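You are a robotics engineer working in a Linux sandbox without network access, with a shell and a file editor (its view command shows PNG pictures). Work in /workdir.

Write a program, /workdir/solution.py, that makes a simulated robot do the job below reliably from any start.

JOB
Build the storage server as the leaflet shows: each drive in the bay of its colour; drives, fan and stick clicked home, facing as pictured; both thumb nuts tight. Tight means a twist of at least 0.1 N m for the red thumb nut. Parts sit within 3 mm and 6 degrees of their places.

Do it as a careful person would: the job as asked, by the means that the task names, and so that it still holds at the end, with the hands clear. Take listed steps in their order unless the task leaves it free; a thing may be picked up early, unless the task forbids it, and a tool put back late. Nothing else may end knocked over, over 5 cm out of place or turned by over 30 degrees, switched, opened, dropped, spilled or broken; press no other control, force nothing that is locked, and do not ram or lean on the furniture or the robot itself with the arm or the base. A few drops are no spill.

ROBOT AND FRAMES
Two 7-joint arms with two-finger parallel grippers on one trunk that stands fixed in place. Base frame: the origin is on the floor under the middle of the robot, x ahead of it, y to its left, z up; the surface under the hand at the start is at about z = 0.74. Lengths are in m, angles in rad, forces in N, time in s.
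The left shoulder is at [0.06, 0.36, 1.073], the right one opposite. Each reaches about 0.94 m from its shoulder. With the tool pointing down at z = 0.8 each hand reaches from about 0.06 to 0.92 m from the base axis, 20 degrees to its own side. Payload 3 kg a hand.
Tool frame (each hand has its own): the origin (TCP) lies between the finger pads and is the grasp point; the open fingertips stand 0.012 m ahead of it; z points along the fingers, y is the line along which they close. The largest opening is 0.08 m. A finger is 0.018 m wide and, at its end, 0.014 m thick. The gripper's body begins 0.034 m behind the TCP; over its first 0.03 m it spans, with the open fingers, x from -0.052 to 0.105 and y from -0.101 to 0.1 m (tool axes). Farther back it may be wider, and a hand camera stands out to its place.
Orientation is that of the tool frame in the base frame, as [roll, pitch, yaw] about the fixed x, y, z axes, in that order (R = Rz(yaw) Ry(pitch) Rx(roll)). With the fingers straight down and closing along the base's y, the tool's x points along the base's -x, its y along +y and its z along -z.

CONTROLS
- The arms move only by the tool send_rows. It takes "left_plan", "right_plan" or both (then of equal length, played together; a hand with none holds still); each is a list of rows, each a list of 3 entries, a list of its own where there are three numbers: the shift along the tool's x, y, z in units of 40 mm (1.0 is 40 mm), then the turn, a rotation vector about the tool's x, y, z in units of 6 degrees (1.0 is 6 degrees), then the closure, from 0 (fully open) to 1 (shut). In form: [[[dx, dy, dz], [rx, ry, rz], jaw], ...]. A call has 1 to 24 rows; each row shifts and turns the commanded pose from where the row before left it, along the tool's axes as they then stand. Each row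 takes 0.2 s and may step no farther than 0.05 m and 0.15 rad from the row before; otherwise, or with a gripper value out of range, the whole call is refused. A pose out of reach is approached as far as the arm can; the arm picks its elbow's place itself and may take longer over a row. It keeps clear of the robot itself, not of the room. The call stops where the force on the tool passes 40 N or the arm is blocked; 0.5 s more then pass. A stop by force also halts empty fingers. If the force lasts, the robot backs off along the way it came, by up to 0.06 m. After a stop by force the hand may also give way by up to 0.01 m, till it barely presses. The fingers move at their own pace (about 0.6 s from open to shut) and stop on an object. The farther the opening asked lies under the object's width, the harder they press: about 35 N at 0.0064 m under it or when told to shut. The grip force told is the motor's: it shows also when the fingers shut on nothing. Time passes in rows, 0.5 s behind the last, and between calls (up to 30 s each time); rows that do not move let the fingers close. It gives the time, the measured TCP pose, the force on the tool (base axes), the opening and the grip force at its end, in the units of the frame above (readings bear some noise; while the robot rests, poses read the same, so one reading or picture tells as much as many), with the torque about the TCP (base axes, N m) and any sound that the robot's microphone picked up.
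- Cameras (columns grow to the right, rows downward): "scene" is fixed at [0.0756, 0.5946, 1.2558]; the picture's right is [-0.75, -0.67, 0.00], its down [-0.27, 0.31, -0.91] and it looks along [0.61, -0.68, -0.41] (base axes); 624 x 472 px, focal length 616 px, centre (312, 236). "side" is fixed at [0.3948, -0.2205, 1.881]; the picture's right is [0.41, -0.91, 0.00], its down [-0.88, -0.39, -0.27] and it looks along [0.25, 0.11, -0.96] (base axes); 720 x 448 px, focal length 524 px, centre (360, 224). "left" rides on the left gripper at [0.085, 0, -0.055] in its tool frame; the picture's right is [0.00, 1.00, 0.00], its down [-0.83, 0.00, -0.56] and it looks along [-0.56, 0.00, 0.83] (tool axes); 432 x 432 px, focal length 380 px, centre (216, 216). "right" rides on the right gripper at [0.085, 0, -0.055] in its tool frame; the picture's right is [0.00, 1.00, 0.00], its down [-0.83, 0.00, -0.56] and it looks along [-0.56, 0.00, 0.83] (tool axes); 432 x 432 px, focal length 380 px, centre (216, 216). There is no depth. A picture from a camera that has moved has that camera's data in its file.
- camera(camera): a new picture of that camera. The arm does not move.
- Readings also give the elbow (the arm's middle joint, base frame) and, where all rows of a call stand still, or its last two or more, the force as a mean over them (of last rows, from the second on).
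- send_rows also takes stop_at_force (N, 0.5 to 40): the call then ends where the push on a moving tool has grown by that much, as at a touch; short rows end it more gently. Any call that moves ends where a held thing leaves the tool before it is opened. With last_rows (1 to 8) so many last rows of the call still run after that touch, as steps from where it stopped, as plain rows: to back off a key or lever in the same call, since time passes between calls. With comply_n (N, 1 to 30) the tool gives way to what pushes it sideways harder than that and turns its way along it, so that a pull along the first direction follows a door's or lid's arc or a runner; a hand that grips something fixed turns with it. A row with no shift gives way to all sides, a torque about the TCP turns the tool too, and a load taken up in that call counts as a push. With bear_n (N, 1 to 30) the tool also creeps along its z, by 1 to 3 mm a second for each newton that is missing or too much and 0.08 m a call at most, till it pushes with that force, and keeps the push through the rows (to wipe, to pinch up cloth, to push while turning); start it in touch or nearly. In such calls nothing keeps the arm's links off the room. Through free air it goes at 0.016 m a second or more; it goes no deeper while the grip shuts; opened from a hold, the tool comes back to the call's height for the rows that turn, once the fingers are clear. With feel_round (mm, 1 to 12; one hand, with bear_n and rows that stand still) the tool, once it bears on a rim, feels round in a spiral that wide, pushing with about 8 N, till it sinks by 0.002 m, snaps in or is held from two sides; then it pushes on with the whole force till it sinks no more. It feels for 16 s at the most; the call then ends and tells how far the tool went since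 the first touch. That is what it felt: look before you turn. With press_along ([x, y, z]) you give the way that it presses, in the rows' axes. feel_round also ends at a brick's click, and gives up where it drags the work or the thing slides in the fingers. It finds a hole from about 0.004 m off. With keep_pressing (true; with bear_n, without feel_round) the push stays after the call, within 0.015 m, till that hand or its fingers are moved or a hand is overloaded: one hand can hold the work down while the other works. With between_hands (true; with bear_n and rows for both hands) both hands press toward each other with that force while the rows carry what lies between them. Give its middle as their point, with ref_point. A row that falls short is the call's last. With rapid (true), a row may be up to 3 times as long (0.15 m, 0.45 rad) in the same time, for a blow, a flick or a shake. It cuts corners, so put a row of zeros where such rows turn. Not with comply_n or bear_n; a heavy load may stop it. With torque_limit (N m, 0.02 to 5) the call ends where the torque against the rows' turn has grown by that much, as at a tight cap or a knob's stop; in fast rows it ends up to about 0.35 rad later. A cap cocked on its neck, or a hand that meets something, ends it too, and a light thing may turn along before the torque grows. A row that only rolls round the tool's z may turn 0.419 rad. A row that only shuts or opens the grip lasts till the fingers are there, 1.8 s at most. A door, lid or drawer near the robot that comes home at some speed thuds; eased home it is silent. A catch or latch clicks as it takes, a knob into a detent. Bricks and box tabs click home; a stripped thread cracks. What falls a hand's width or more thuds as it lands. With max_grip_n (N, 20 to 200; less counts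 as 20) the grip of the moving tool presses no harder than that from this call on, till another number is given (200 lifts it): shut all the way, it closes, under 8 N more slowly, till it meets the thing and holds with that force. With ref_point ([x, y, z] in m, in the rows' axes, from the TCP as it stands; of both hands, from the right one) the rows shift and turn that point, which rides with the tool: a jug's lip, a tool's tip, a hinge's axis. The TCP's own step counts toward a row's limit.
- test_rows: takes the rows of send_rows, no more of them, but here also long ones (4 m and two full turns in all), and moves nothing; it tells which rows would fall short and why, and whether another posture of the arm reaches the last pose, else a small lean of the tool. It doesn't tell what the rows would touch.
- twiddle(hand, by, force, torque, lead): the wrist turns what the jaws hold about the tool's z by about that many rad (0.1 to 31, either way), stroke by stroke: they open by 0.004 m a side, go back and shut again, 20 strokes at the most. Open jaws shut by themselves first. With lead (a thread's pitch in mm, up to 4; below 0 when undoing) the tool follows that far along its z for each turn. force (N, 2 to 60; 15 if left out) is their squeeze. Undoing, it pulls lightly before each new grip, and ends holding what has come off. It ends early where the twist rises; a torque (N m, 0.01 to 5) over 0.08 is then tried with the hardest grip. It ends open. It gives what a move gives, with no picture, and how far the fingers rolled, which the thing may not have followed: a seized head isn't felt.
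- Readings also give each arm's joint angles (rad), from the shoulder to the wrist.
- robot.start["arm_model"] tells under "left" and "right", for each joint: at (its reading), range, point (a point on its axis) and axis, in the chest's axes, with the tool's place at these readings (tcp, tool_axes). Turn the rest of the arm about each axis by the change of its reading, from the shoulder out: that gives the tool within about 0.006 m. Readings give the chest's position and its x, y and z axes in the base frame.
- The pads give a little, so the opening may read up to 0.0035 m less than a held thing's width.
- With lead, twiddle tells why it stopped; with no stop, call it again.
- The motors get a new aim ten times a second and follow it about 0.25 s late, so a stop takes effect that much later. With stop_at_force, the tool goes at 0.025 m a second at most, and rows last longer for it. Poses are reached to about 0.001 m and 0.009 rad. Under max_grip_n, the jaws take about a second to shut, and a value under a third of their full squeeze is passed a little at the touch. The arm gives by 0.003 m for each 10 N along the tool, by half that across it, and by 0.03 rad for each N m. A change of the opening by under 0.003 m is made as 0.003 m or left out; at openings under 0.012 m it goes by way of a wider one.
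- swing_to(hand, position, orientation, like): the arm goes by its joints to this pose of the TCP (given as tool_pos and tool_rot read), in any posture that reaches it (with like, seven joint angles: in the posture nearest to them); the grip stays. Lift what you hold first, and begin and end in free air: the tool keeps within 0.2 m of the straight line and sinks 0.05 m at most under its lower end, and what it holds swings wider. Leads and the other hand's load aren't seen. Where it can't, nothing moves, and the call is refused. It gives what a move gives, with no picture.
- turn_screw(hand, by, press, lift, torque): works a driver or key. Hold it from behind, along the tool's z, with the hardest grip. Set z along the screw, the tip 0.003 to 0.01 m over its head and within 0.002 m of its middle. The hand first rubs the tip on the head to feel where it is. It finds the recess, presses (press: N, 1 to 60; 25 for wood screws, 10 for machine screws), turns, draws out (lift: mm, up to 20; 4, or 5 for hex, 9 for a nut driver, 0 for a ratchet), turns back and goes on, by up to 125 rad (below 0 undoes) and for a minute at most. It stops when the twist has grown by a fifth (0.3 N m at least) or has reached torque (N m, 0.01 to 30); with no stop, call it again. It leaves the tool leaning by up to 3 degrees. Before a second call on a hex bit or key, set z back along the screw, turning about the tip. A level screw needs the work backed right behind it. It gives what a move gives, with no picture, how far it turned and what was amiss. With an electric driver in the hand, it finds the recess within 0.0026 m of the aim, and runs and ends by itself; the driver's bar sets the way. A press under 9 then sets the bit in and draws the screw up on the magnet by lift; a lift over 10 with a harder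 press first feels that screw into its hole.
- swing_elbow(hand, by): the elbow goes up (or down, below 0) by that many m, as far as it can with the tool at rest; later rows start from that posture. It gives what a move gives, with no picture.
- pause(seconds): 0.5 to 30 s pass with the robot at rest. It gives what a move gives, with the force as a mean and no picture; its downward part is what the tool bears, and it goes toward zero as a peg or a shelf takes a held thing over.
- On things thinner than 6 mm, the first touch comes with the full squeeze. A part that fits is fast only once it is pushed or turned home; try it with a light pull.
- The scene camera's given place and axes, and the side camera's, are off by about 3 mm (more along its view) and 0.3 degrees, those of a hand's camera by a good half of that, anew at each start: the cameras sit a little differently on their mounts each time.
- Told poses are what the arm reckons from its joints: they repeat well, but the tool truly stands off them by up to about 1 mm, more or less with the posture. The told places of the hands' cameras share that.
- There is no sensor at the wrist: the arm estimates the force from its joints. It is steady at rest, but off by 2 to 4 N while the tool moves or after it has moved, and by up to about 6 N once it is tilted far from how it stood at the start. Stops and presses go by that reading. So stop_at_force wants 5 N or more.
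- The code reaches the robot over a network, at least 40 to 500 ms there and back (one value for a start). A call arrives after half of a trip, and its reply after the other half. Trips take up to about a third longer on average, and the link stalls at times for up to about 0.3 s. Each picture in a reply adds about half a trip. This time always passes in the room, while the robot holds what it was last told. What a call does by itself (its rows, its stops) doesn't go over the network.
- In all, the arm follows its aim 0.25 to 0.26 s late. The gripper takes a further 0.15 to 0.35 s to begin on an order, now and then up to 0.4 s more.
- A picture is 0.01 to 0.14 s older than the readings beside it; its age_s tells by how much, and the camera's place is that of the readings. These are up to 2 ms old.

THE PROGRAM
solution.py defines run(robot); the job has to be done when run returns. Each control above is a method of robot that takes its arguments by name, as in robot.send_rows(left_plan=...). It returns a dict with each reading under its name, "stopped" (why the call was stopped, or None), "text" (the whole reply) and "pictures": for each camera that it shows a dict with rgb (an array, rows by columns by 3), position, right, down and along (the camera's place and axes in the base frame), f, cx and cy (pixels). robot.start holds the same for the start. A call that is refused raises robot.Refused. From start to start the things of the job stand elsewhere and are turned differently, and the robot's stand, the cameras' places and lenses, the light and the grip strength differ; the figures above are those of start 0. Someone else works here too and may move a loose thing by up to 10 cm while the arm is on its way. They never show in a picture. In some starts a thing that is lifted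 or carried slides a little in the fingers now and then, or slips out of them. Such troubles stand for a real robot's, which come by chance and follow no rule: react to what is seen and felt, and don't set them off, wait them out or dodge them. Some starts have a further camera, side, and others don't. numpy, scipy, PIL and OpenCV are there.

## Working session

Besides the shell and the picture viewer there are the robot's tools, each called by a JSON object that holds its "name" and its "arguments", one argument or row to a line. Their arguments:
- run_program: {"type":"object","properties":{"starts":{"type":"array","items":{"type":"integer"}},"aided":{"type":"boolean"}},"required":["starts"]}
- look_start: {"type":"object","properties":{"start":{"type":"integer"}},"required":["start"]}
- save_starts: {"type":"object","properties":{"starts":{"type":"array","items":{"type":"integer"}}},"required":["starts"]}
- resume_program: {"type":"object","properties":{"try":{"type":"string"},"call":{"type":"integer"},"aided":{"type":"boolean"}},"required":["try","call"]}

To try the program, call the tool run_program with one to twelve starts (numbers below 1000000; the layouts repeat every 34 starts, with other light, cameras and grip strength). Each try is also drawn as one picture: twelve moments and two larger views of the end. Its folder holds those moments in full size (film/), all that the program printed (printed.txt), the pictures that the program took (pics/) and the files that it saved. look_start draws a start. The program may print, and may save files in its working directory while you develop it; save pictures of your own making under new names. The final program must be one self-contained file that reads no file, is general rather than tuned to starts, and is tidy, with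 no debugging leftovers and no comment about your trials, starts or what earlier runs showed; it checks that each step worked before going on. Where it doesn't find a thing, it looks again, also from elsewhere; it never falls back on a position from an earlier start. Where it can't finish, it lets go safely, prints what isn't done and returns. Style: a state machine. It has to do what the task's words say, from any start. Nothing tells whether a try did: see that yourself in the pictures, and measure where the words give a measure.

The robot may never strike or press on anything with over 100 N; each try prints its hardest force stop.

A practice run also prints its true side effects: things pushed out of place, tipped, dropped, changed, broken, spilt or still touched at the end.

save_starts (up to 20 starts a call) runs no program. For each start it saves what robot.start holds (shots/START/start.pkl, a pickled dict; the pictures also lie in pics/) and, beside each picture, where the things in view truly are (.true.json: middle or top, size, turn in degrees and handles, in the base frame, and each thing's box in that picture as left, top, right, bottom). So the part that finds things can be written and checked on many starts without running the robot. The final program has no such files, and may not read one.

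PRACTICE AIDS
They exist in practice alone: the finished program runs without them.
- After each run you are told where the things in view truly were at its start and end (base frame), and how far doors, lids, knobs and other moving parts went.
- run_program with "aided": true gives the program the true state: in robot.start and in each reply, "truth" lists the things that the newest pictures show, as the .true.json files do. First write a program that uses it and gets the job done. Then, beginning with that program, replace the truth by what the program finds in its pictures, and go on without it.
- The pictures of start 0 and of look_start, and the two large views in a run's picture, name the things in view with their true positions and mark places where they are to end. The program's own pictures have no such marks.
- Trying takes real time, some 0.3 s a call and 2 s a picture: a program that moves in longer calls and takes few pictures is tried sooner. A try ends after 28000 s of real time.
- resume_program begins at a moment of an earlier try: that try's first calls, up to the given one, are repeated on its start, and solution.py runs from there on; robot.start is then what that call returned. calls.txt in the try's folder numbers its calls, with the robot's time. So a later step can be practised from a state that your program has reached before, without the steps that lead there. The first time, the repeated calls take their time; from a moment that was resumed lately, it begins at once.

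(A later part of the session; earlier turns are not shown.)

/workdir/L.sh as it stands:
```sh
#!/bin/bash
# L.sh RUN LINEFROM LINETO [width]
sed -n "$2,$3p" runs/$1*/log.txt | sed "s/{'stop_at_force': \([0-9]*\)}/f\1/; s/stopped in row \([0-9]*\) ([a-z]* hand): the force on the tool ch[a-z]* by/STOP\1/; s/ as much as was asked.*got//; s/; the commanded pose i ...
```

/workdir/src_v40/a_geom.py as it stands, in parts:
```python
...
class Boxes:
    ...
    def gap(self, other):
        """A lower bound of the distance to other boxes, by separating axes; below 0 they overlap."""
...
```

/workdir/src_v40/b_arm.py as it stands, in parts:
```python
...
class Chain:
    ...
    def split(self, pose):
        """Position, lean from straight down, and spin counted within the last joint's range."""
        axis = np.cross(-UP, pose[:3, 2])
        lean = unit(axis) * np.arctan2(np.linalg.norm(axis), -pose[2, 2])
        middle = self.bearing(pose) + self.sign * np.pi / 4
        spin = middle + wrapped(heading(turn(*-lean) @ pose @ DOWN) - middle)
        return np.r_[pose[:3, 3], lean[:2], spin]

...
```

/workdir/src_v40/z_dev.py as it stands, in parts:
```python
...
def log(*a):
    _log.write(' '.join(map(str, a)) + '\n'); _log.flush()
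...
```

```bash
cd /workdir && ./L.sh '046*1102' 235 385 190
```

```text
 #133 t379 r 7 f8 p[678.9 -15.2 308.3] F[-0.9 0.4 -0.7] gap36.7/0 
 #134 t380 r 2 p[678.7 -15.2 309.1] F[-0.4 0.4 -0.1] gap25.0/36 
 #135 t381 l 2 p[680.5 15.9 302.1] F[-0.3 -1.1 -0.1] gap79.9/0 
 #136 t384 l 11 p[664.2 79.9 348.6] F[0.8 -2.1 1.1] gap79.9/0 
 gauge fan 0.66 (721.5,8.1,306.4 h114.3 l69.7) d[0.3 0.1 0.3][0.3 -0.3 0.1]
 #138 t390 l 24 p[467.4 468.2 376.2] F[2.1 -1.5 1. ] gap79.9/0 
 #139 t391 l 2 p[450.7 500.9 378.3] F[1.9 -1. 0.9] gap79.9/0 
 #140 t393 l swing_to {'position': [0.4507, 0.5009, 1.1183], 'orientation': [-3.133, -0.001, 3.141], 'like': [-0.34879621086990414, -0.4353988052811366, -0.00033095089430805247, 2.3938461677
CHOOSE 
 plan fan seat right cost0.00 tool(678.3,-14.9,309.0 h179.5 l55.4) goal(618.6,-117.0,41.2 h-88.3 l0.3) via (695.4,-42.6,262.9 h0.1 l48.2) tool(681.3,35.1,301.6 h71.3 l48.2)
HAND_OVER fan
 #141 t397 r 17 p[679.7 -34.8 308.8] F[-0.4 2.3 -0.2] gap25.0/35 
 gauge fan 0.87 (696.2,-42.8,263.6 h0.2 l48.5) d[-0.3 -0.1 -0. ][-0.1 0.2 0.1]
 #143 t403 l 24 p[659.2 94.9 341.7] F[0.1 -0.1 -0.1] gap37.0/0 
 #144 t403 l 1 p[668.1 77.3 339.9] F[0.4 -0.8 0. ] gap37.0/0 
 #146 t407 l 7 f8 p[681.2 34. 302. ] F[1.1 -1.6 0.7] gap37.0/0 
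 #147 t408 l 2 p[681.3 34.1 302. ] F[1.4 -1.7 0.8] gap24.2/43 
 #148 t410 r 2 p[679. -35.5 308.4] F[-2. 1.8 0.6] gap29.0/0 
 #149 t412 r 11 p[659.6 -92.4 361.3] F[-0.4 1. -0.8] gap29.0/0 
 gauge fan 0.75 (695.9,-43.7,262.9 h-0.2 l48.8) d[-0.3 -1.1 0.4][-1.1 0.3 0.1]
 #151 t418 r 22 p[449.6 -499. 379.6] F[-0.1 1.2 1.1] gap29.0/0 
CHOOSE 
 plan fan seat left cost0.00 tool(682.1,34.2,301.7 h71.3 l47.9) goal(618.6,-117.0,41.2 h-88.3 l0.3) 
CARRY fan
 #152 t426 l 24 f12 p[658.4 -81.1 251.8] F[0.3 -1. 0.3] gap24.2/42 
 #153 t429 l 6 f12 p[644.4 -115.5 244.5] F[0.2 -0.7 0.7] gap24.2/42 
 gauge fan 0.72 (620.5,-117.0,159.8 h-88.2 l0.0) d[-0.5 0.4 -0.4][1.3 0.2 -0.3]
 refine chassis 0.56 (615.8,-29.2,1.1 h-88.1 l0.2) d[-0.9 -0.1 0.1][-0. 0.1 0.1]
 #155 t435 l 12 f8 p[643.6 -115.9 134.8] F[0.5 0.2 2.1] gap24.2/42 
 gauge fan 0.69 (617.5,-116.1,50.7 h-87.8 l0.0) d[0.5 0.4 -0. ][0.2 -0.3 0.4]
 refine chassis 0.61 (615.9,-29.2,1.0 h-88.1 l0.3) d[0. 0.1 -0.1][-0. 0.1 -0. ]
INSERT fan
 #157 t441 l 24 f20 p[636.5 -115.6 139.1] F[0. 0. 1.1] gap24.2/43 
 #158 t446 l 24 f20 p[635.7 -115.2 127.4] F[1.5 -0.1 1.1] gap24.2/42 
 #159 t450 l 15 f20 p[644.5 -115.3 125.4] F[0.8 -2.1 1.3] gap24.2/42 
 #160 t451 l 4 f9 p[645.3 -115.1 121.8] F[-1.7 -1.2 1.3] gap24.2/42 
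 #161 t453 l 2 p[645.6 -115.9 122.4] F[1.8 -2.5 1.8] gap29.3/0 
 #162 t455 l 9 p[645.9 -115.8 187.2] F[0.7 -1.4 0. ] gap29.3/0 
PRESS fan
 #163 t461 l 24 p[495.6 356.2 333.8] F[1.1 -1.5 -0.2] gap29.3/0 
 #164 t463 l 7 p[449.4 500.5 379.4] F[0.1 -1.8 0.5] gap29.3/0 
 #165 t464 l swing_to {'position': [0.4494, 0.5005, 1.1194], 'orientation': [3.14, 0.005, 3.142], 'like': [-0.34624340888828065, -0.44602667574555793, 2.457364965540285e-05, 2.40204588479332
 #166 t469 r 16 p[619.6 -117. 186.5] F[-1. -0.6 0.9] gap0.0/33 
 #167 t472 r 6 f8 p[619.4 -115.9 138.7] F[-0.5 0.4 0.2] gap0.0/33 
 #168 t478 r 24 f34 p[618.6 -115.7 120.3] F[-2.6 -0.2 8. ] gap0.0/33 
 #169 t481 r 12 f34 p[619. -115.5 120.3] F[-10.6 -3.2 31. ] gap0.0/33 
 #170 t482 r 10 f40 p[620.6 -115.3 120.3] F[-0.1 0.9 2.9] gap10.1/0 stopped in row 6 (right hand): the force on the tool passed its limit at 44 N (the readings are from after the stop)
 #171 t485 r 9 p[620.5 -115.5 186.1] F[0.1 -0.2 0.5] gap0.0/0 
CHECK fan
 refine chassis 0.67 (616.2,-30.0,0.3 h-88.2 l0.2) d[0.8 0.3 -0.7][0.3 0. -0. ]
 locate fan True [0.72, 0.24, 0.31, 0.26, 0.39, 0.37, 0.59] (618.3,-116.5,28.4 h-88.2 l0.3) d[-0.6 -0.6 0.3][0. 0.2 -0. ]
PRESS fan
 #173 t488 r 2 p[618.7 -117. 187.3] F[0.7 0.6 0.7] gap0.0/0 
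 #174 t491 r 7 f8 p[618.8 -117.1 138. ] F[-0.3 0.1 1.2] gap0.0/0 
 #175 t497 r 24 f34 p[619. -117.4 120.3] F[-2.4 -1. 10.4] gap0.2/2 
 #176 t500 r 12 f34 p[619.3 -117.4 120.3] F[-11.8 -5.4 34.3] gap0.7/3 
 #177 t501 r 11 f40 p[620.8 -117.6 120.3] F[-0.8 -0.9 5.4] gap0.0/0 stopped in row 5 (right hand): the force on the tool passed its limit at 41 N (the readings are from after the stop)
 #178 t504 r 9 p[619.7 -117.8 185.9] F[0.6 1.8 0.2] gap0.0/0 
CHECK fan
 refine chassis 0.67 (615.9,-30.1,1.1 h-88.1 l0.2) d[0.1 -0.3 0.9][0. 0. 0.]
 locate fan True [0.74, 0.25, 0.38, 0.3, 0.36, 0.38, 0.53] (617.3,-116.5,29.4 h-87.9 l0.6) d[-0.7 -1.4 0.6][-0.5 0.3 0.2]
TROUBLE the fan is not home
RECOVER fan
CHOOSE 
DRAG fan
 #180 t510 r 4 p[617.2 -116.2 186.6] F[-0.6 0.2 0.3] gap0.0/0 
 #181 t513 r 7 f8 p[618.4 -117.3 127.9] F[0.1 0.2 1.1] gap0.0/0 
 #182 t515 r 9 f6 p[617.8 -117.1 120.3] F[-1.4 -0.6 1.3] gap0.0/0 STOP7
 #183 t516 r 10 f25 p[625.6 -116.6 120.2] F[-0.7 0.4 1.1] gap0.0/0 stopped in row 5 (right hand): the force on the tool passed its limit at 40 N (the readings are from after the stop)
 #184 t519 r 9 p[625.6 -116.4 186.8] F[-0.1 0.8 -0.5] gap0.0/0 
 locate fan True [0.75, 0.21, 0.27, 0.46, 0.35, 0.42, 0.43] (619.2,-116.5,29.8 h-88.4 l1.0) d[0.3 -5.9 0.3][1.2 0.2 -0.5]
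CHOOSE 
DRAG fan
 #186 t524 r 1 p[618.8 -116.6 187.1] F[0.5 0.9 0.1] gap0.0/0 
 #187 t527 r 7 f8 p[618.1 -117.2 128. ] F[-1.2 0.1 1.3] gap0.0/0 
 #188 t529 r 9 f6 p[618.6 -117. 120.4] F[-0.5 0.1 1.4] gap0.0/0 STOP7
 #189 t532 r 10 f25 p[659.7 -117.2 120.1] F[-2.4 -0.5 9.4] gap0.0/1 
 #190 t534 r 9 p[658.5 -116.8 184.3] F[-1.5 0. -0.3] gap0.0/0 
 locate fan False [0.17, 0.25, 0.39, 0.36, 0.38, 0.43, 0.56] (660.3,-116.7,29.8 h-88.4 l1.0) d[0. 0. 0.][0. 0. 0.]
CHOOSE 
SURVEY 
 #192 t540 r 17 p[449.4 -500. 379.6] F[1.2 1.6 0.7] gap0.0/0 
 #193 t546 l 24 p[511.4 405.1 399.7] F[0.1 -1.4 0.6] gap79.9/0 
 #194 t549 l 14 p[547.5 350.1 411.2] F[0. -2.2 -0.4] gap79.9/0 
 #196 t552 l 9 p[546. 89.6 411.7] F[-0.5 -1.8 -0.1] gap79.9/0 
 #198 t557 l 24 p[485.4 348.9 393. ] F[0.7 -0.9 0.4] gap79.9/0 
 #199 t561 l 14 p[450.1 500. 381. ] F[0.6 -0.4 0.7] gap79.9/0 
 #200 t566 r 24 p[513. -279.5 400.2] F[0.4 0.6 -0.5] gap79.7/0 
 #201 t570 r 14 p[548.1 -150.7 411. ] F[-0.2 1.6 -0.9] gap79.7/0 
 #203 t572 r 8 p[578.9 -364.2 412.1] F[-0.4 1.6 0.1] gap79.7/0 
 locate fan True [0.7, 0.37, 0.47, 0.24, 0.0, 0.0, 0.59, 0.32] (614.9,-110.5,27.9 h-88.9 l4.2) d[-7.4 -45.2 -1.4][-3. 3. -0.4]
CHOOSE 
DRAG fan
 #205 t590 r 22 p[615.9 -111.9 186.9] F[-1. 0.5 0.2] gap0.0/30 
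 #206 t594 r 8 f8 p[616.5 -113.7 125.1] F[0.9 0.3 0.8] gap0.0/30 
 #207 t595 r 9 f6 p[616.8 -113.6 120.6] F[0.3 0.4 1.4] gap0.0/30 STOP6
 #208 t597 r 9 f25 p[625.8 -113.4 120.4] F[-0.8 -1. 6.5] gap0.0/30 STOP5
 #209 t599 r 9 p[625.7 -113.4 183.7] F[-1. -0.1 0.4] gap0.0/30 
 locate fan True [0.74, 0.2, 0.33, 0.4, 0.38, 0.37, 0.59] (617.2,-116.9,29.9 h-87.6 l1.1) d[6.3 -6.9 2.1][1.2 -3.2 1.2]
CHOOSE 
DRAG fan
 #211 t605 r 2 p[618.1 -115.9 186.5] F[0.5 0.5 0.7] gap0.0/30 
 #212 t608 r 7 f8 p[617.8 -117.8 128.4] F[0.1 0.9 2.2] gap0.0/30 
 #213 t610 r 9 f6 p[617.5 -118. 120.2] F[0. 0.6 2.3] gap0.0/30 STOP6
 #214 t612 r 10 f25 p[626. -118.2 120.3] F[-1.6 0.5 3.7] gap0.0/0 stopped in row 5 (right hand): the force on the tool passed its limit at 40 N (the readings are from after the stop)
 #215 t614 r 9 p[626. -117.8 187.4] F[0.6 1.4 0.2] gap0.0/0 
 locate fan True [0.75, 0.23, 0.39, 0.45, 0.4, 0.36, 0.51] (618.5,-116.6,29.5 h-88.3 l0.7) d[-0.9 -7.2 -0.5][1.5 0.1 -0.7]
CHOOSE 
DRAG fan
 #217 t619 r 1 p[618.5 -117.1 186.8] F[0.2 1.3 0.2] gap0.0/0 
 #218 t622 r 7 f8 p[617.6 -116.9 127.9] F[0.6 0. 1.3] gap0.0/0 
 #219 t624 r 9 f6 p[618.4 -116.7 120.5] F[0.3 0.1 2.1] gap0.0/0 STOP7
 #220 t626 r 10 f25 p[628.9 -116.2 120.5] F[-3. 0.2 2. ] gap0.0/0 stopped in row 5 (right hand): the force on the tool passed its limit at 40 N (the readings are from after the stop)
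 #221 t628 r 9 p[628.7 -115.8 186.6] F[-0.1 1.3 0.3] gap0.0/0 
 locate fan True [0.75, 0.25, 0.37, 0.46, 0.38, 0.37, 0.5] (619.0,-116.5,29.8 h-88.4 l1.1) d[0.2 -10. 0.4][0.4 0.1 -0.2]
CHOOSE 
DRAG fan
 #223 t633 r 1 p[619. -117.4 187.5] F[0.7 1.2 1.1] gap0.0/0 
 #224 t636 r 7 f8 p[617.8 -116.1 127.2] F[-1.3 1.7 2.8] gap0.0/0 
 #225 t638 r 8 f6 p[617.8 -116. 120.4] F[-0.2 0.9 2.1] gap0.0/0 STOP7
 #226 t640 r 10 f25 p[632.7 -116.9 120.4] F[-0.2 0.5 7.2] gap0.0/0 STOP6
 #227 t642 r 9 p[632.5 -116.4 183.7] F[-0.7 1.7 0.2] gap0.0/0 
 locate fan True [0.73, 0.35, 0.34, 0.45, 0.38, 0.36, 0.54] (617.5,-116.9,29.5 h-87.9 l0.6) d[-1. -16.3 -0.1][-1.3 -0.2 0.5]
CHOOSE 
FINISH fan
 #229 t648 r 17 p[450.3 -500. 380.4] F[0.1 0.5 -0.3] gap0.0/0 
 #230 t650 r swing_to {'position': [0.4503, -0.5, 1.1204], 'orientation': [3.14, 0.0, -3.138], 'like': [-0.3447605074970315, -0.4407410091924382, -2.433927386583919e-05, 2.3935894630113763, 
END done=4 real 750s cpu 84s sim
```

```bash
cd /workdir && for s in 1099 1100 1101 1103 1105 1106; do echo == $s; n=$(grep -n "^INSERT fan" runs/046_start$s/log.txt | head -1 | cut -d: -f1); ./L.sh "046*$s" $((n+3)) $((n+17)) 150 | grep -v "^ #[0-9]* t[0-9]* l\b.*gap29.*xx" ; done; cat runs/046_start1102/calls.txt | sed -n 158,172p | cut -c1-250
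```

```text
== 1099
 #177 t528 r 14 f20 p[641. -113.5 124.6] F[0.2 1.1 0. ] gap24.4/31 
 #178 t529 r 4 f9 p[641.9 -112.5 122.1] F[-1.3 -0.3 1.4] gap24.4/31 
 #179 t530 r 2 p[642.1 -112.6 122.4] F[0.9 -1.8 3.5] gap29.2/0 
 #180 t533 r 9 p[641.9 -112.6 186.4] F[0.3 1.8 1.2] gap29.4/0 
PRESS fan
 #181 t537 r 16 p[617.5 -113.2 187.2] F[1.7 0.2 0.3] gap0.0/21 
 #182 t540 r 7 f8 p[616.3 -113.4 137.8] F[0.2 0.4 1.8] gap0.0/22 
 #183 t546 r 24 f34 p[617. -112.9 120.9] F[-1.3 -0.4 12.2] gap0.0/21 
 #184 t549 r 12 f34 p[616.6 -113.5 119.7] F[-13.8 -6.4 34.7] gap0.0/22 heard: snap
 #185 t551 r 9 p[616.7 -113.1 171.2] F[1.5 1.8 1.8] gap0.0/22 
CHECK fan
 refine chassis 0.67 (615.6,-26.2,0.3 h-89.5 l0.1) d[-0.2 0.3 0.1][0.1 0.1 -0.1]
 locate fan True [0.72] (616.5,-112.5,28.4 h-89.6 l0.5) d[-0.7 0.1 0.2][0.1 0.5 -0.1]
CHOOSE 
== 1100
 #158 t546 l 14 f20 p[594.8 -118.9 124.8] F[2.2 -0.9 0.8] gap24.3/42 
 #159 t547 l 4 f9 p[594.3 -119. 120.7] F[3.5 -0.3 2.2] gap24.3/41 
 #160 t549 l 2 p[593.6 -118.8 121.2] F[0.6 -2.4 1.7] gap29.1/0 
 #161 t552 l 9 p[594.2 -119.5 187.2] F[1.7 -0.1 0.3] gap29.3/0 
PRESS fan
 #162 t558 l 23 p[448.7 499.8 381.1] F[1.2 -0.7 1.1] gap29.3/0 
 #163 t560 l swing_to {'position': [0.4487, 0.4998, 1.1211], 'orientation': [-3.141, 0.007, 3.138], 'like': [-0.3454108209018007, -0.45061606589468345
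 #164 t565 r 16 p[619.2 -117.4 186.9] F[-1.1 -0.9 0.7] gap0.0/33 
 #165 t568 r 7 f8 p[617.8 -117.9 139. ] F[-0.1 -0.7 1.4] gap0.0/33 
 #166 t574 r 24 f34 p[618.8 -117.7 121.3] F[-1.1 0.2 7.7] gap0.0/32 
 #167 t578 r 13 f34 p[619.4 -117.6 120.4] F[-9.6 -5. 34.9] gap0.0/33 heard: snap
 #168 t580 r 9 p[618.4 -117.9 171. ] F[-0.6 0.3 -0.7] gap0.0/32 
CHECK fan
 refine chassis 0.62 (615.0,-29.9,0.6 h-87.5 l0.1) d[-1.3 0.1 0.1][0.1 0.2 0.4]
== 1101
 #163 t487 l 14 f20 p[592.6 -163.6 124.7] F[-2.1 1.8 1.6] gap24.4/38 
 #164 t489 l 4 f9 p[591.3 -163.8 121.6] F[1.1 1.7 1.1] gap24.4/38 
 #165 t490 l 2 p[590.3 -164.3 121.6] F[-0.9 -1.5 2.3] gap29.1/0 
 #166 t493 l 9 p[591.1 -162.9 186.2] F[-0.6 1. 1. ] gap29.4/0 
PRESS fan
 #167 t498 l 24 p[455.4 471.6 374.4] F[-0.2 -0.6 -0.4] gap29.4/0 
 #168 t499 l 1 p[449.9 499.2 382.6] F[-0.7 0.3 -0.7] gap29.4/0 
 #169 t502 l swing_to {'position': [0.4499, 0.4992, 1.1226], 'orientation': [-3.141, 0.004, 3.14], 'like': [-0.34341689807213005, -0.44674779739843484
 #170 t506 r 16 p[615.2 -162.4 186.2] F[1.3 -1.5 0.6] gap0.0/30 
 #171 t509 r 6 f8 p[616.4 -164. 138.8] F[0.9 -2.5 0.1] gap0.0/30 
 #172 t514 r 24 f34 p[617.2 -163.5 121.6] F[1. -0.8 10.5] gap0.0/31 
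 #173 t517 r 12 f34 p[617.3 -163.6 120.4] F[-9.7 -5.6 34.3] gap0.0/30 heard: snap
 #174 t520 r 9 p[616.6 -163.2 170.6] F[0.9 -1.8 -1.2] gap0.0/30 
CHECK fan
== 1103
 #220 t598 r 14 f20 p[586.8 -212.6 125.4] F[1.4 -2.3 -0.4] gap24.2/39 
 #221 t599 r 4 f9 p[585. -212.9 122.4] F[3.8 -1.6 0.6] gap24.2/38 
 #222 t601 r 2 p[584.3 -213.1 121.7] F[0.7 -4. 0.7] gap28.9/0 
 #223 t603 r 9 p[584.2 -212.4 187.1] F[1.6 0.1 0.2] gap29.3/0 
PRESS fan
 #224 t607 r 16 p[612.1 -214.9 187.3] F[0.9 0.2 0.9] gap0.0/29 
 #225 t610 r 7 f8 p[611.4 -213.8 139.2] F[1.2 0.4 1.3] gap0.0/28 
 #226 t616 r 24 f34 p[613. -214.2 121.5] F[-0.5 -1.8 11.9] gap0.0/28 
 #227 t619 r 13 f34 p[612.6 -214.5 120.4] F[-11.9 -6.8 38.2] gap0.0/28 heard: snap
 #228 t621 r 9 p[611.9 -214. 170.1] F[0.6 -0.8 0. ] gap0.0/28 
CHECK fan
 refine chassis 0.59 (616.2,-127.0,1.1 h-93.2 l0.2) d[-0.2 -0.3 0.3][0. 0.1 0.1]
 locate fan True [0.72] (611.3,-213.8,29.4 h-93.1 l0.5) d[-0.2 -0.2 0.5][-0.2 0.3 0.1]
CHOOSE 
== 1105
 #198 t644 r 15 f20 p[690.7 -268.4 125.7] F[-0.4 1.2 0.7] gap24.2/40 
 #199 t646 r 4 f9 p[691.3 -268.9 122.9] F[-2.7 1.5 0.5] gap24.2/40 
 #200 t647 r 2 p[691.5 -269.2 122.8] F[-1.5 0.6 0.7] gap29.3/0 stopped in row 1 (right hand): the force on the tool passed its limit at 40 N (the read
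 #201 t650 r 9 p[690.4 -268.5 187.5] F[-1.1 1.3 -0.7] gap29.0/0 
PRESS fan
 #202 t654 r 16 p[665.5 -267.1 187.7] F[-0.6 -2. 0. ] gap0.0/31 
 #203 t657 r 7 f8 p[665.5 -267.7 138.7] F[-2.2 -0.1 1.1] gap0.0/31 
 #204 t663 r 24 f34 p[664.9 -267.1 121.9] F[-3.3 0.1 11.9] gap0.0/31 
 #205 t666 r 12 f34 p[664.8 -267. 120.8] F[-13.6 -3.5 33.3] gap0.0/31 heard: snap
 #206 t669 r 9 p[664.5 -267.1 171.2] F[-1.4 0. 0.5] gap0.0/30 
CHECK fan
 refine chassis 0.62 (668.0,-180.2,1.2 h-92.3 l0.1) d[-0.2 -0.5 -0.2][-0.1 0.1 0. ]
 locate fan True [0.69] (664.6,-266.8,29.3 h-92.4 l0.3) d[-0.4 0. 0.3][0.1 0.2 -0.1]
CHOOSE 
== 1106
 #189 t572 l 14 f20 p[644.9 -214.2 130.7] F[0.7 0.4 3.1] gap24.2/34 
 #190 t574 l 5 f9 p[648.6 -218.6 125.8] F[-1.8 1.2 7.4] gap24.2/34 
 #191 t576 l 2 p[648.6 -218.5 125.7] F[-0.1 0.9 2.4] gap29.5/0 
 #192 t578 l 9 p[649.2 -218.1 186.5] F[0.2 0.4 0.1] gap29.5/0 
PRESS fan
 #193 t584 l 24 p[505.8 297.9 327.7] F[0.8 -1.1 0.1] gap29.5/0 
 #194 t586 l 9 p[450.3 499.5 382.2] F[0.6 -1.5 0. ] gap29.5/0 
 #195 t588 l swing_to {'position': [0.4503, 0.4995, 1.1222], 'orientation': [-3.14, -0.001, -3.138], 'like': [-0.3440692939732747, -0.4426202242529160
 #196 t593 r 16 p[674.1 -217.6 186.7] F[0. 0. 2.6] gap0.0/27 
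 #197 t596 r 6 f8 p[674.5 -214.6 139.5] F[-0.5 -1.1 1. ] gap0.0/27 
 #198 t602 r 24 f34 p[675.5 -216.1 132.3] F[-8.9 -2.8 28.2] gap0.0/27 
 #199 t604 r 12 f34 p[677.8 -216.4 133.5] F[1.2 0.4 0.6] gap4.0/0 stopped in row 8 (right hand): the force on the tool passed its limit at 42 N (the r
 #200 t607 r 16 f40 p[675.7 -215.3 132.7] F[-1.2 -0.2 6.1] gap0.0/0 stopped in row 13 (right hand): the force on the tool passed its limit at 42 N (th
 #201 t609 r 8 p[675.8 -215.6 185.8] F[1.3 -0.4 1.5] gap0.0/0 
CHECK fan
158 446.4 s send_rows
159 450.0 s send_rows
160 451.4 s send_rows
161 452.8 s send_rows
162 455.2 s send_rows
163 460.6 s send_rows
164 462.7 s send_rows
165 464.3 s swing_to
166 468.9 s send_rows
167 472.5 s send_rows
168 477.9 s send_rows
169 480.9 s send_rows
170 482.5 s send_rows
171 484.9 s send_rows
172 484.9 s camera
```

```bash
cd /workdir && cat > tmp/sn.py <<'E'
import glob,re,sys
for f in sorted(glob.glob('runs/0[234]*/log.txt')):
    L=open(f).read().split('\n')
    for i,l in enumerate(L):
        if l.startswith('PRESS '):
            j=i+1; out=[]
            while j<len(L) and L[j].startswith('  '):
                m=re.search(r"stop_at_force': (34|40)\} p\[(.*?)\] F\[(.*?)\] gap(\S+)(.*)",L[j])
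                if m: out.append(f"{m[1]}:z{m[2].split()[2]} F{float(m[3].split()[2]):.0f}{' SNAP' if 'snap' in m[5] else ''}{' lim' if 'limit' in m[5] else ''}")
                j+=1
            if not any('SNAP' in o and o.startswith('34') for o in out): print(f.split('/')[1],l,out)
E
python tmp/sn.py | cut -c1-200 | tail -50; grep -c "^PRESS fan" runs/0[234]*/log.txt | awk -F: '{s+=$2} END {print s}'
```

```text
023_start9 PRESS fan ['34:z120.3 F8', '34:z120.1 F36', '40:z120.4 F6 lim']
030_start34 PRESS boot stick ['34:z71.7 F1', '34:z70.9 F1', '40:z70. F1']
033_start88 PRESS fan ['34:z130.7 F29', '34:z131.7 F-0 lim', '40:z131.8 F7 lim']
035_start84 PRESS blue drive []
035_start90 PRESS boot stick ['34:z89.4 F20', '40:z85.2 F37 SNAP']
037_start1028 PRESS fan ['34:z130.7 F26', '34:z130.8 F9 lim', '40:z131.1 F4 lim']
037_start1041 PRESS red drive []
038_start1062 PRESS blue drive []
039_start1074 PRESS green drive []
039_start1074 PRESS fan ['34:z131.5 F6', '40:z132.3 F7 lim']
039_start1074 PRESS fan ['34:z130.5 F36', '34:z130.9 F6 lim', '40:z131. F6 lim']
039_start1077 PRESS boot stick ['34:z70. F-0', '40:z69. F0']
039_start1077 PRESS boot stick ['34:z70.9 F0', '34:z69.7 F-0', '40:z69.9 F-0']
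039_start1077 PRESS boot stick ['34:z70.7 F-0', '40:z70.8 F0']
039_start1077 PRESS boot stick ['34:z72.4 F0', '40:z69.6 F-0']
039_start1079 PRESS boot stick ['34:z89.7 F3', '40:z85.8 F34 SNAP']
039_start1083 PRESS fan ['34:z130.2 F30', '34:z130.7 F12 lim', '40:z131. F4 lim']
039_start1083 PRESS fan ['34:z130.5 F29', '34:z131.1 F4 lim', '40:z131. F5 lim']
046_start1102 PRESS fan ['34:z120.3 F8', '34:z120.3 F31', '40:z120.3 F3 lim']
046_start1102 PRESS fan ['34:z120.3 F10', '34:z120.3 F34', '40:z120.3 F5 lim']
046_start1106 PRESS fan ['34:z132.3 F28', '34:z133.5 F1 lim', '40:z132.7 F6 lim']
046_start1109 PRESS boot stick ['34:z88.4 F30', '34:z88.3 F32', '40:z84.7 F2 SNAP lim']
78
```

```bash
cd /workdir && grep -n "heard" runs/046_start1102/log.txt | cut -c1-220; ls runs/046_start1102 | grep -v pkl; cat runs/046_start1102/printed.txt | tail
```

```text
102:   #56 t178 l 15 {'stop_at_force': 34} p[618.9 -78.5 116.4] F[-7.6  4.7 20.6] gap70.1/43 heard: snap
134:   #74 t233 l 16 {'stop_at_force': 34} p[616.2 -45.2 115.7] F[-15.2   0.2  30.8] gap70.1/43 heard: snap
166:   #92 t283 l 16 {'stop_at_force': 34} p[615.5 -14.  115.4] F[-7.3  5.6 20.6] gap70.1/34 heard: snap
197:   #109 t321 l 15 {'stop_at_force': 34} p[614.5  18.8 116.4] F[-8.3  3.3 22.7] gap70.1/43 heard: snap
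calls.txt
film
film.png
log.txt
pics
printed.txt
solution.py
CHECK: the fan is not home
Not done: fan, dust filter, side panel, side panel, lid, thumb nut, thumb nut, boot stick
```

```bash
cd /workdir && cat src/d_shapes.py | sed -n 1,125p; cat h6.py | head -50
```

```text
# ---------------------------------------------------------------- the things

def finger_shape(opening):
    """The edges of both fingers that the hand's own camera sees."""
    lines = [((9, 1.5, 9.2), (9, 14, 9.2)), ((9, 9.3, -6.1), (9, 9.3, 9.2)), ((9, 14.35, -6.1), (9, 14.35, 9.2)),
             ((9, 0, -6.1), (9, 9, -6.1)), ((9, 8.2, -6.1), (-8.4, 8.2, -6.1)), ((-8.4, 0, -6.1), (-8.4, 8, -6.1)),
             ((9, -0.1, -6.1), (9, -0.1, 0.5)), ((9, -0.1, -6.1), (2.5, -0.1, -6.1)),
             ((-8.4, -0.1, -6.1), (-2.5, -0.1, -6.1)), ((9, 16.2, -7), (10, 22.6, -18))]
    shape = Shape()
    for ends, sign in itertools.product(lines, (-1, 1)):
        shape.line(*(np.add(ends, [0, opening / 2 / MM, 0]) * [1, sign, 1]), (0.7, 0, -0.7), "any")
    return shape


DECK = 28
BAYS = {"blue": 48, "green": 16, "yellow": -16, "red": -48}
GROOVE_Y, FAN_X, FILTER_X, POST_X, PORT = 53, 87, -85, 117, (85, -79)
POST_TOP, STUD_TOP, LID_THICKNESS = 131.8, 144, 4.4
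CHASSIS_BASE = Boxes.spanning([(-129, 129), (-93, 65), (0, DECK)])
SERVER = Boxes.spanning([[(-129, 129), (-58, 58), (0, 150)], [(-45, 45), (-8, 8), (150, 161)]])


def chassis_shape():
    shape = Shape("green")
    shape.box((-130, 130), (-94.2, 65.9), (0, DECK), "light", trim=9)
    for colour, x in BAYS.items():
        shape.pocket(x, 0, (11.1, 38.6), (DECK, 62), 3.3, colour, colour)
    for sign in (-1, 1):
        shape.pocket(0, sign * GROOVE_Y, (103.4, 4.8), (DECK, 44), 2.2, "dark", "dark")
        shape.cylinder(sign * POST_X, 0, (DECK, POST_TOP), 5.4, "light")
        shape.cylinder(sign * POST_X, 0, (POST_TOP, STUD_TOP), 2.4, "light")
    shape.pocket(FAN_X, 0, (15.9, 43.5), (DECK, 44), 3, "dark", "any")
    shape.pocket(FILTER_X, 0, (6.3, 43.5), (DECK, 46), 2.6, "dark", "dark")
    shape.pocket(*PORT, (9.4, 5.65), (DECK, 37), 3.1, "any", "any")
    return shape


def drive_shape(colour):
    """The body with its connector, its tape, its label and its board."""
    shape = Shape(colour, 0.7 * DEG)
    shape.box((-7.5, 7.5), (-35, 35), (10, 100), "light")
    shape.spots = shape.spots[(shape.spots[:, 3] > -0.5) | (shape.spots[:, 2] > 52 * MM)]
    shape.box((-5.8, 5.8), (-34.5, 34.5), (0, 10), "any")
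    shape.box((-7.7, 7.7), (-35.2, -5.3), (86, 100.2), colour)
    shape.face([(0, 7.7), (-29, 29), (31, 82)], 0, 1, "any")
    shape.line((7.7, -29, 72), (7.7, 29, 72), X, colour)
    shape.add_spots(np.linspace((7.7, -26, 77), (7.7, 26, 77), 6), X, colour)
    shape.face([(-7.7, 0), (-30, 30), (11, 50)], 0, -1, "any")
    return shape


def fan_shape():
    shape = Shape("dark", 3 * DEG)
    shape.box((-12.5, 12.5), (-40, 40), (0, 80), "dark")
    shape.spots = shape.spots[shape.spots[:, 3] < 0.5]
    shape.add_spots(np.array([(12.5, y * a, 40 + z * b) for y, z in ((38, 29), (29, 38), (31, 31))
                              for a, b in itertools.product((-1, 1), repeat=2)]), (1, 0, 0), "dark")
    shape.disc((12.8, 0, 40), 13.9, "light", axis=0)
    shape.disc((-12.8, 0, 40), 13.9, "dark", axis=0, sign=-1)
    for x, y, z in itertools.product((-1, 1), repeat=3):
        shape.disc((12.8 * x, 35.6 * y, 40 + 35.6 * z), 3, "any", axis=0, sign=x)
    return shape


def blade_match(pose, views, others):
    """How well the fan's seven blades stand as they should in this pose. They alone tell which edge is its top."""
    radius, angle = (grid.ravel() for grid in np.meshgrid(np.arange(18, 36) * MM, np.arange(84) * 2 * np.pi / 84))
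    points = place(pose, np.c_[np.full(len(angle), 6 * MM), radius * np.cos(angle), 0.04 + radius * np.sin(angle)])
    facing = [view for view in views if unit(view.eye - points[0]) @ pose[:3, 0] > 0.7 and view.shows(points[::5], pose[:3, 0], others).all()]
    return sum(np.mean(np.log(sample(view.root, view.project(points)[0]).mean(1)) * np.cos(7 * angle - 40 * DEG)) for view in facing)


def filter_shape():
    shape = Shape("orange", 1 * DEG)
    shape.box((-3, 3), (-40, 40), (0, 96), "orange")
    shape.spots = shape.spots[np.abs(shape.spots[:, 3]) < 0.5]
    for sign in (-1, 1):
        shape.face([(-3, 3), (-33.7, 33.7), (7, 79)], 0, sign, "dark")
        shape.add_spots(np.array([(3 * sign, y, 88) for y in (-30, -10, 10, 30)]), (sign, 0, 0), "orange")
    return shape


def panel_shape():
    shape = Shape(lean=1.2 * DEG)
    shape.box((-100, 100), (-1.5, 1.5), (0, 102), "any", clear=True)
    return shape


def lid_shape(shape, z=0):
    """Adds the lid, with its handle, holes and vents, to a shape at this height."""
    top = z + LID_THICKNESS
    shape.box((-128.6, 128.6), (-58, 58), (z, top), "grey")
    shape.box((-45.4, 45.4), (-8.1, 8.1), (top + 12, top + 24), "light", bevel=1.7)
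    for sign in (-1, 1):
        shape.box(sorted((33 * sign, 45.4 * sign)), (-8.1, 8.1), (top, top + 12), "light")
        shape.disc((POST_X * sign, 0, top), 2.8, "any")
        for y in (24, 32, 40, 48):
            shape.face([(-80, 80), (sign * y - 1.5, sign * y + 1.5), (z, top + 0.1)], 2, 1, "any")
    return shape


def server_shape():
    """The chassis under its lid. Glare on the panels hides what is between them."""
    shape = lid_shape(chassis_shape(), POST_TOP)
    shape.block([(-100, 100), (-GROOVE_Y, GROOVE_Y), (DECK, 130)])
    return shape


def nut_shape():
    shape = Shape("red")
    shape.cylinder(0, 0, (0, 13.2), 8.58, "red")
    shape.block(((-7, 7), (-7, 7), (13.2, 15)), None)
    shape.disc((0, 0, 15), 7.15, "red")
    shape.disc((0, 0, 0), 2.6, "any", sign=-1)
    for angle in np.arange(0, 360, 30) * DEG:
        outward = np.array([np.cos(angle), np.sin(angle), 0])
        shape.add_spots(8.8 * outward + np.outer([3, 10.5], UP), outward, "red")
    return shape


def hole_match(pose, views, others):
    """How well a nut's ends look as they should in this pose: the open one dark in its middle, the capped one plain."""
    circle = np.array([[np.cos(angle), np.sin(angle), 0] for angle in np.arange(8) * np.pi / 4])

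import zlib
ODDS = dict(drive=0.35, filter=0.8, fan=0.4, panel=0.0, lid=0.15, nut=0.5, stick=0.75)
_rng = [None]; _due = [None]; _had = set()
_pk = Build.pick
def _pick(self):
    if _rng[0] is None: _rng[0] = np.random.default_rng(zlib.crc32(np.asarray(self.link.robot.start['left_tool_pos']).tobytes()) + 1)
    r = _pk(self); th = self.thing; _due[0] = None
    if th.carrier is not None and self.plan.final and not self.plan.first.grip.snug and id(th) not in _had:
        _had.add(id(th))
        if _rng[0].random() < ODDS[th.name.split()[-1]] and not th.fallen: _due[0] = (self.link.readings['t'] + _rng[0].uniform(1, 9), th)
    return r
Build.pick = _pick
_ins = Build.insert
def _insert(self):
    _due[0] = None; return _ins(self)
Build.insert = _insert
_ch = Build.choose
def _choose(self):
    w = self.world
    if self.effort > 55 and not any(map(w.load, w.arms)):
        bad = [t for t in w.parts if t.carrier is None and (t.lost or t.fallen) and t in w.things and id(t) not in _gone]
        for t in bad[:1]:
            log('GAVEUP', t.name, t.lost, _p(t.pose)); _gone.add(id(t)); self.effort = 0
            st = next(s for s in self.steps if t in s.things and not s.done); st.done = True
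            if len(st.things) > 1:
                for s in self.steps:
                    if t in s.things: s.things = [x for x in s.things if x is not t] or s.things
            if t.lost: t.put(shift(3, 0, 0))
    return _ch(self)
_gone = set()
Build.choose = _choose
_send = Arm.send
def _snd(self, steps, **o):
    due = _due[0]
    if due and due[1].carrier is self:
        k = max(int((due[0] - self.link.readings['t']) / 0.2), 0)
        if k < len(steps):
            _due[0] = None; op = self.opening
            if k: _send(self, steps[:k], **o)
            log('DROP', due[1].name, _p(due[1].pose))
            self.opening = min(self.width + 0.008, 0.08); _send(self, steps[k:k + 2] + [np.eye(4)] * 6)
            self.opening = op; r = dict(_send(self, [np.eye(4)] * 3)); r['stopped'] = 'it slipped'
            return r
    return _send(self, steps, **o)
Arm.send = _snd
```

```bash
cd /workdir && n=$(grep -n "^PRESS fan" runs/023_start9/log.txt | head -1 | cut -d: -f1); ./L.sh "023_start9" $((n-12)) $((n+40)) 170; cat > tmp/sn2.py <<'E'
import glob,re,sys
for f in sorted(glob.glob('runs/0[234]*/log.txt')):
    L=open(f).read().split('\n')
    for i,l in enumerate(L):
        if l.startswith('PRESS fan'):
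            j=i+1; out=[]
            while j<len(L) and L[j].startswith('  '):
                m=re.search(r"stop_at_force': (34|40)\} p\[(.*?)\] F\[(.*?)\] gap(\S+)(.*)",L[j])
                if m: out.append(f"{float(m[3].split()[2]):.0f}{'S' if 'snap' in m[5] else ''}")
                j+=1
            print('/'.join(out),end=' ')
E
python tmp/sn2.py
```

```text
 #177 t604 r 24 p[716.6 -176.2 259.1] F[-0.2 0.8 -0.6] gap24.4/44 
 #178 t607 r 7 p[695.4 -166.1 259. ] F[-0.4 -0.2 -1.3] gap24.4/44 
 gauge fan 0.77 (669.5,-166.5,175.1 h-90.2 l0.0) d[0.1 -0.1 -0.2][-0.1 -0.1 -0.1]
 refine chassis 0.58 (668.3,-79.0,1.1 h-89.8 l0.2) d[-1.2 -1.1 -0. ][0. -0.1 0.2]
 #180 t614 r 13 f8 p[694.8 -165.2 134.4] F[0. 0.4 0.7] gap24.4/44 
 gauge fan 0.67 (668.1,-164.9,51.1 h-90.2 l0.0) d[0.1 -0.2 0.3][-0.1 -0. -0. ]
 refine chassis 0.57 (669.7,-79.1,0.6 h-89.9 l0.2) d[0.1 1.5 -0.5][0. 0. -0.1]
 #182 t618 r 9 f9 p[695.7 -166.3 121.5] F[0.6 0.3 0. ] gap24.4/44 
 #183 t620 r 2 p[695.8 -166.4 121.9] F[0.6 -0.3 0.4] gap29.4/0 
 #184 t623 r 9 p[695.5 -165.6 186.6] F[0.8 2.1 -1.8] gap29.4/0 
PRESS fan
 #185 t627 r 16 p[670.8 -166.2 187.3] F[0. 0. -1.5] gap0.0/30 
 #186 t631 r 7 f8 p[668.9 -165.9 139.3] F[1. 1.3 -0.9] gap0.0/30 
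 #187 t637 r 24 f34 p[669.5 -166.4 120.3] F[-2. 1. 8.] gap0.0/31 
 #188 t640 r 13 f34 p[669.6 -166.4 120.1] F[-11.9 -1.7 36.3] gap0.0/30 
 #189 t642 r 10 f40 p[671. -166.1 120.4] F[-0.9 0. 6. ] gap10.0/1 stopped in row 5 (right hand): the force on the tool passed its limit at 44 N (the readings are from aft
 #190 t645 r 9 p[670.2 -166.1 186.3] F[0.7 -0.8 -2.5] gap0.0/0 
CHECK fan
CHOOSE 
 plan dust filter seat left cost0.10 tool(752.7,193.8,95.1 h179.9 l0.4) goal(669.6,5.9,28.5 h-89.9 l0.2) 
PICK dust filter
 #191 t649 r 16 p[450.8 -500.4 379.7] F[-0.1 0.4 0.1] gap0.0/0 
 #192 t654 l 16 p[752.1 192.6 188. ] F[-1.2 1. -0.4] gap25.7/0 
 locate dust filter True [0.82] (771.9,194.3,5.1 h-90.2 l1.1) d[-0.8 -5.4 -0. ][-1.4 0.5 -0.1]
 #194 t658 l 7 f10 p[750.5 194.3 135.7] F[-1.2 0.7 0.5] gap25.7/0 
 locate dust filter True [0.79] (772.7,194.0,5.2 h-90.1 l0.9) d[0.3 0.8 0. ][0.2 -0.3 0. ]
 #196 t662 l 6 f10 p[750.5 194.4 96.2] F[-1.7 0. -1.2] gap25.7/0 
 #197 t664 l 2 p[750.4 194.6 96.3] F[-1.5 0.2 -1.2] gap5.2/44 
 #198 t668 l 14 p[750.6 194.8 264.7] F[-0.7 -0.5 -2.1] gap5.2/44 
PLACE dust filter
 #199 t670 l 9 p[645.5 6.6 266.2] F[-0.7 0.2 -1.5] gap5.2/44 
 gauge dust filter 0.86 (670.4,4.9,176.5 h-90.0 l0.3) d[-0.1 1.5 -0.1][1. 0. 0.]
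 refine chassis 0.55 (668.0,-81.0,0.8 h-89.9 l0.1) d[2. -1.7 0.3][-0.1 -0. -0. ]
 #201 t678 l 13 f8 p[644.3 4.7 142.6] F[-1. 1.6 0.1] gap5.2/44 
 gauge dust filter 0.89 (668.3,3.7,53.1 h-90.0 l0.0) d[0. -0.2 0.6][0.2 0. -0. ]
 refine chassis 0.57 (668.4,-80.9,0.8 h-89.9 l0.0) d[-0.1 0.4 -0. ][-0. 0. 0.]
 #203 t682 l 16 f9 p[644.5 4.2 135.9] F[-0.8 1.6 -1.6] gap5.2/44 STOP10
TROUBLE the dust filter did not go in
RECOVER dust filter
 #204 t686 l 12 p[646.1 5.1 264.8] F[-0.5 -0.2 -1.1] gap5.2/44 
CHOOSE 
 plan dust filter seat left cost0.00 tool(646.1,5.1,264.8 h-179.9 l0.5) goal(668.3,4.1,28.8 h-89.9 l0.0) 
PLACE dust filter
 #205 t687 l 2 p[645. 4.3 265.3] F[-0.7 0.1 0.1] gap5.2/44 
 gauge dust filter 0.88 (668.8,3.2,175.3 h-89.9 l0.0) d[-0.1 0.2 -0.6][-0.2 0. -0. ]
 refine chassis 0.56 (668.2,-80.8,1.1 h-89.9 l0.1) d[-0.1 -0.2 0.3][-0.1 -0. 0. ]
8/36/6 8/31S 11/32S 9/31S 11/35S 10/34S 14/5S 11/36S 6/29S 29/-0/7 7/32S 9/32S 8/31S 11/33S 11/33S 13/37S 8/34S 10/33S 10/35S 9/34S 10/30S 13/37S 10/32S 14/38S 13/8S 11/31S 26/9/4 12/34S 8/33S 10/33S 11/34S 10/32S 10/34S 9/31S 11/31S 10/35S 7/30S 6/7 36/6/6 9/36S 14/34S 8/32S 8/32S 12/34S 9/33S 10/34S 9/33S 12/32S 30/12/4 29/4/5 9/34S 5/27S 5/30S 9/35S 13/38S 8/30S 8/32S 11/37S 8/33S 6/31S 11/31S 8/34S 8/32S 10/32S 11/37S 12/35S 8/35S 10/34S 8/31/3 10/34/5 12/38S 12/35S 12/33S 28/1/6 10/32S 10/34S 10/34S 11/33S 
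```

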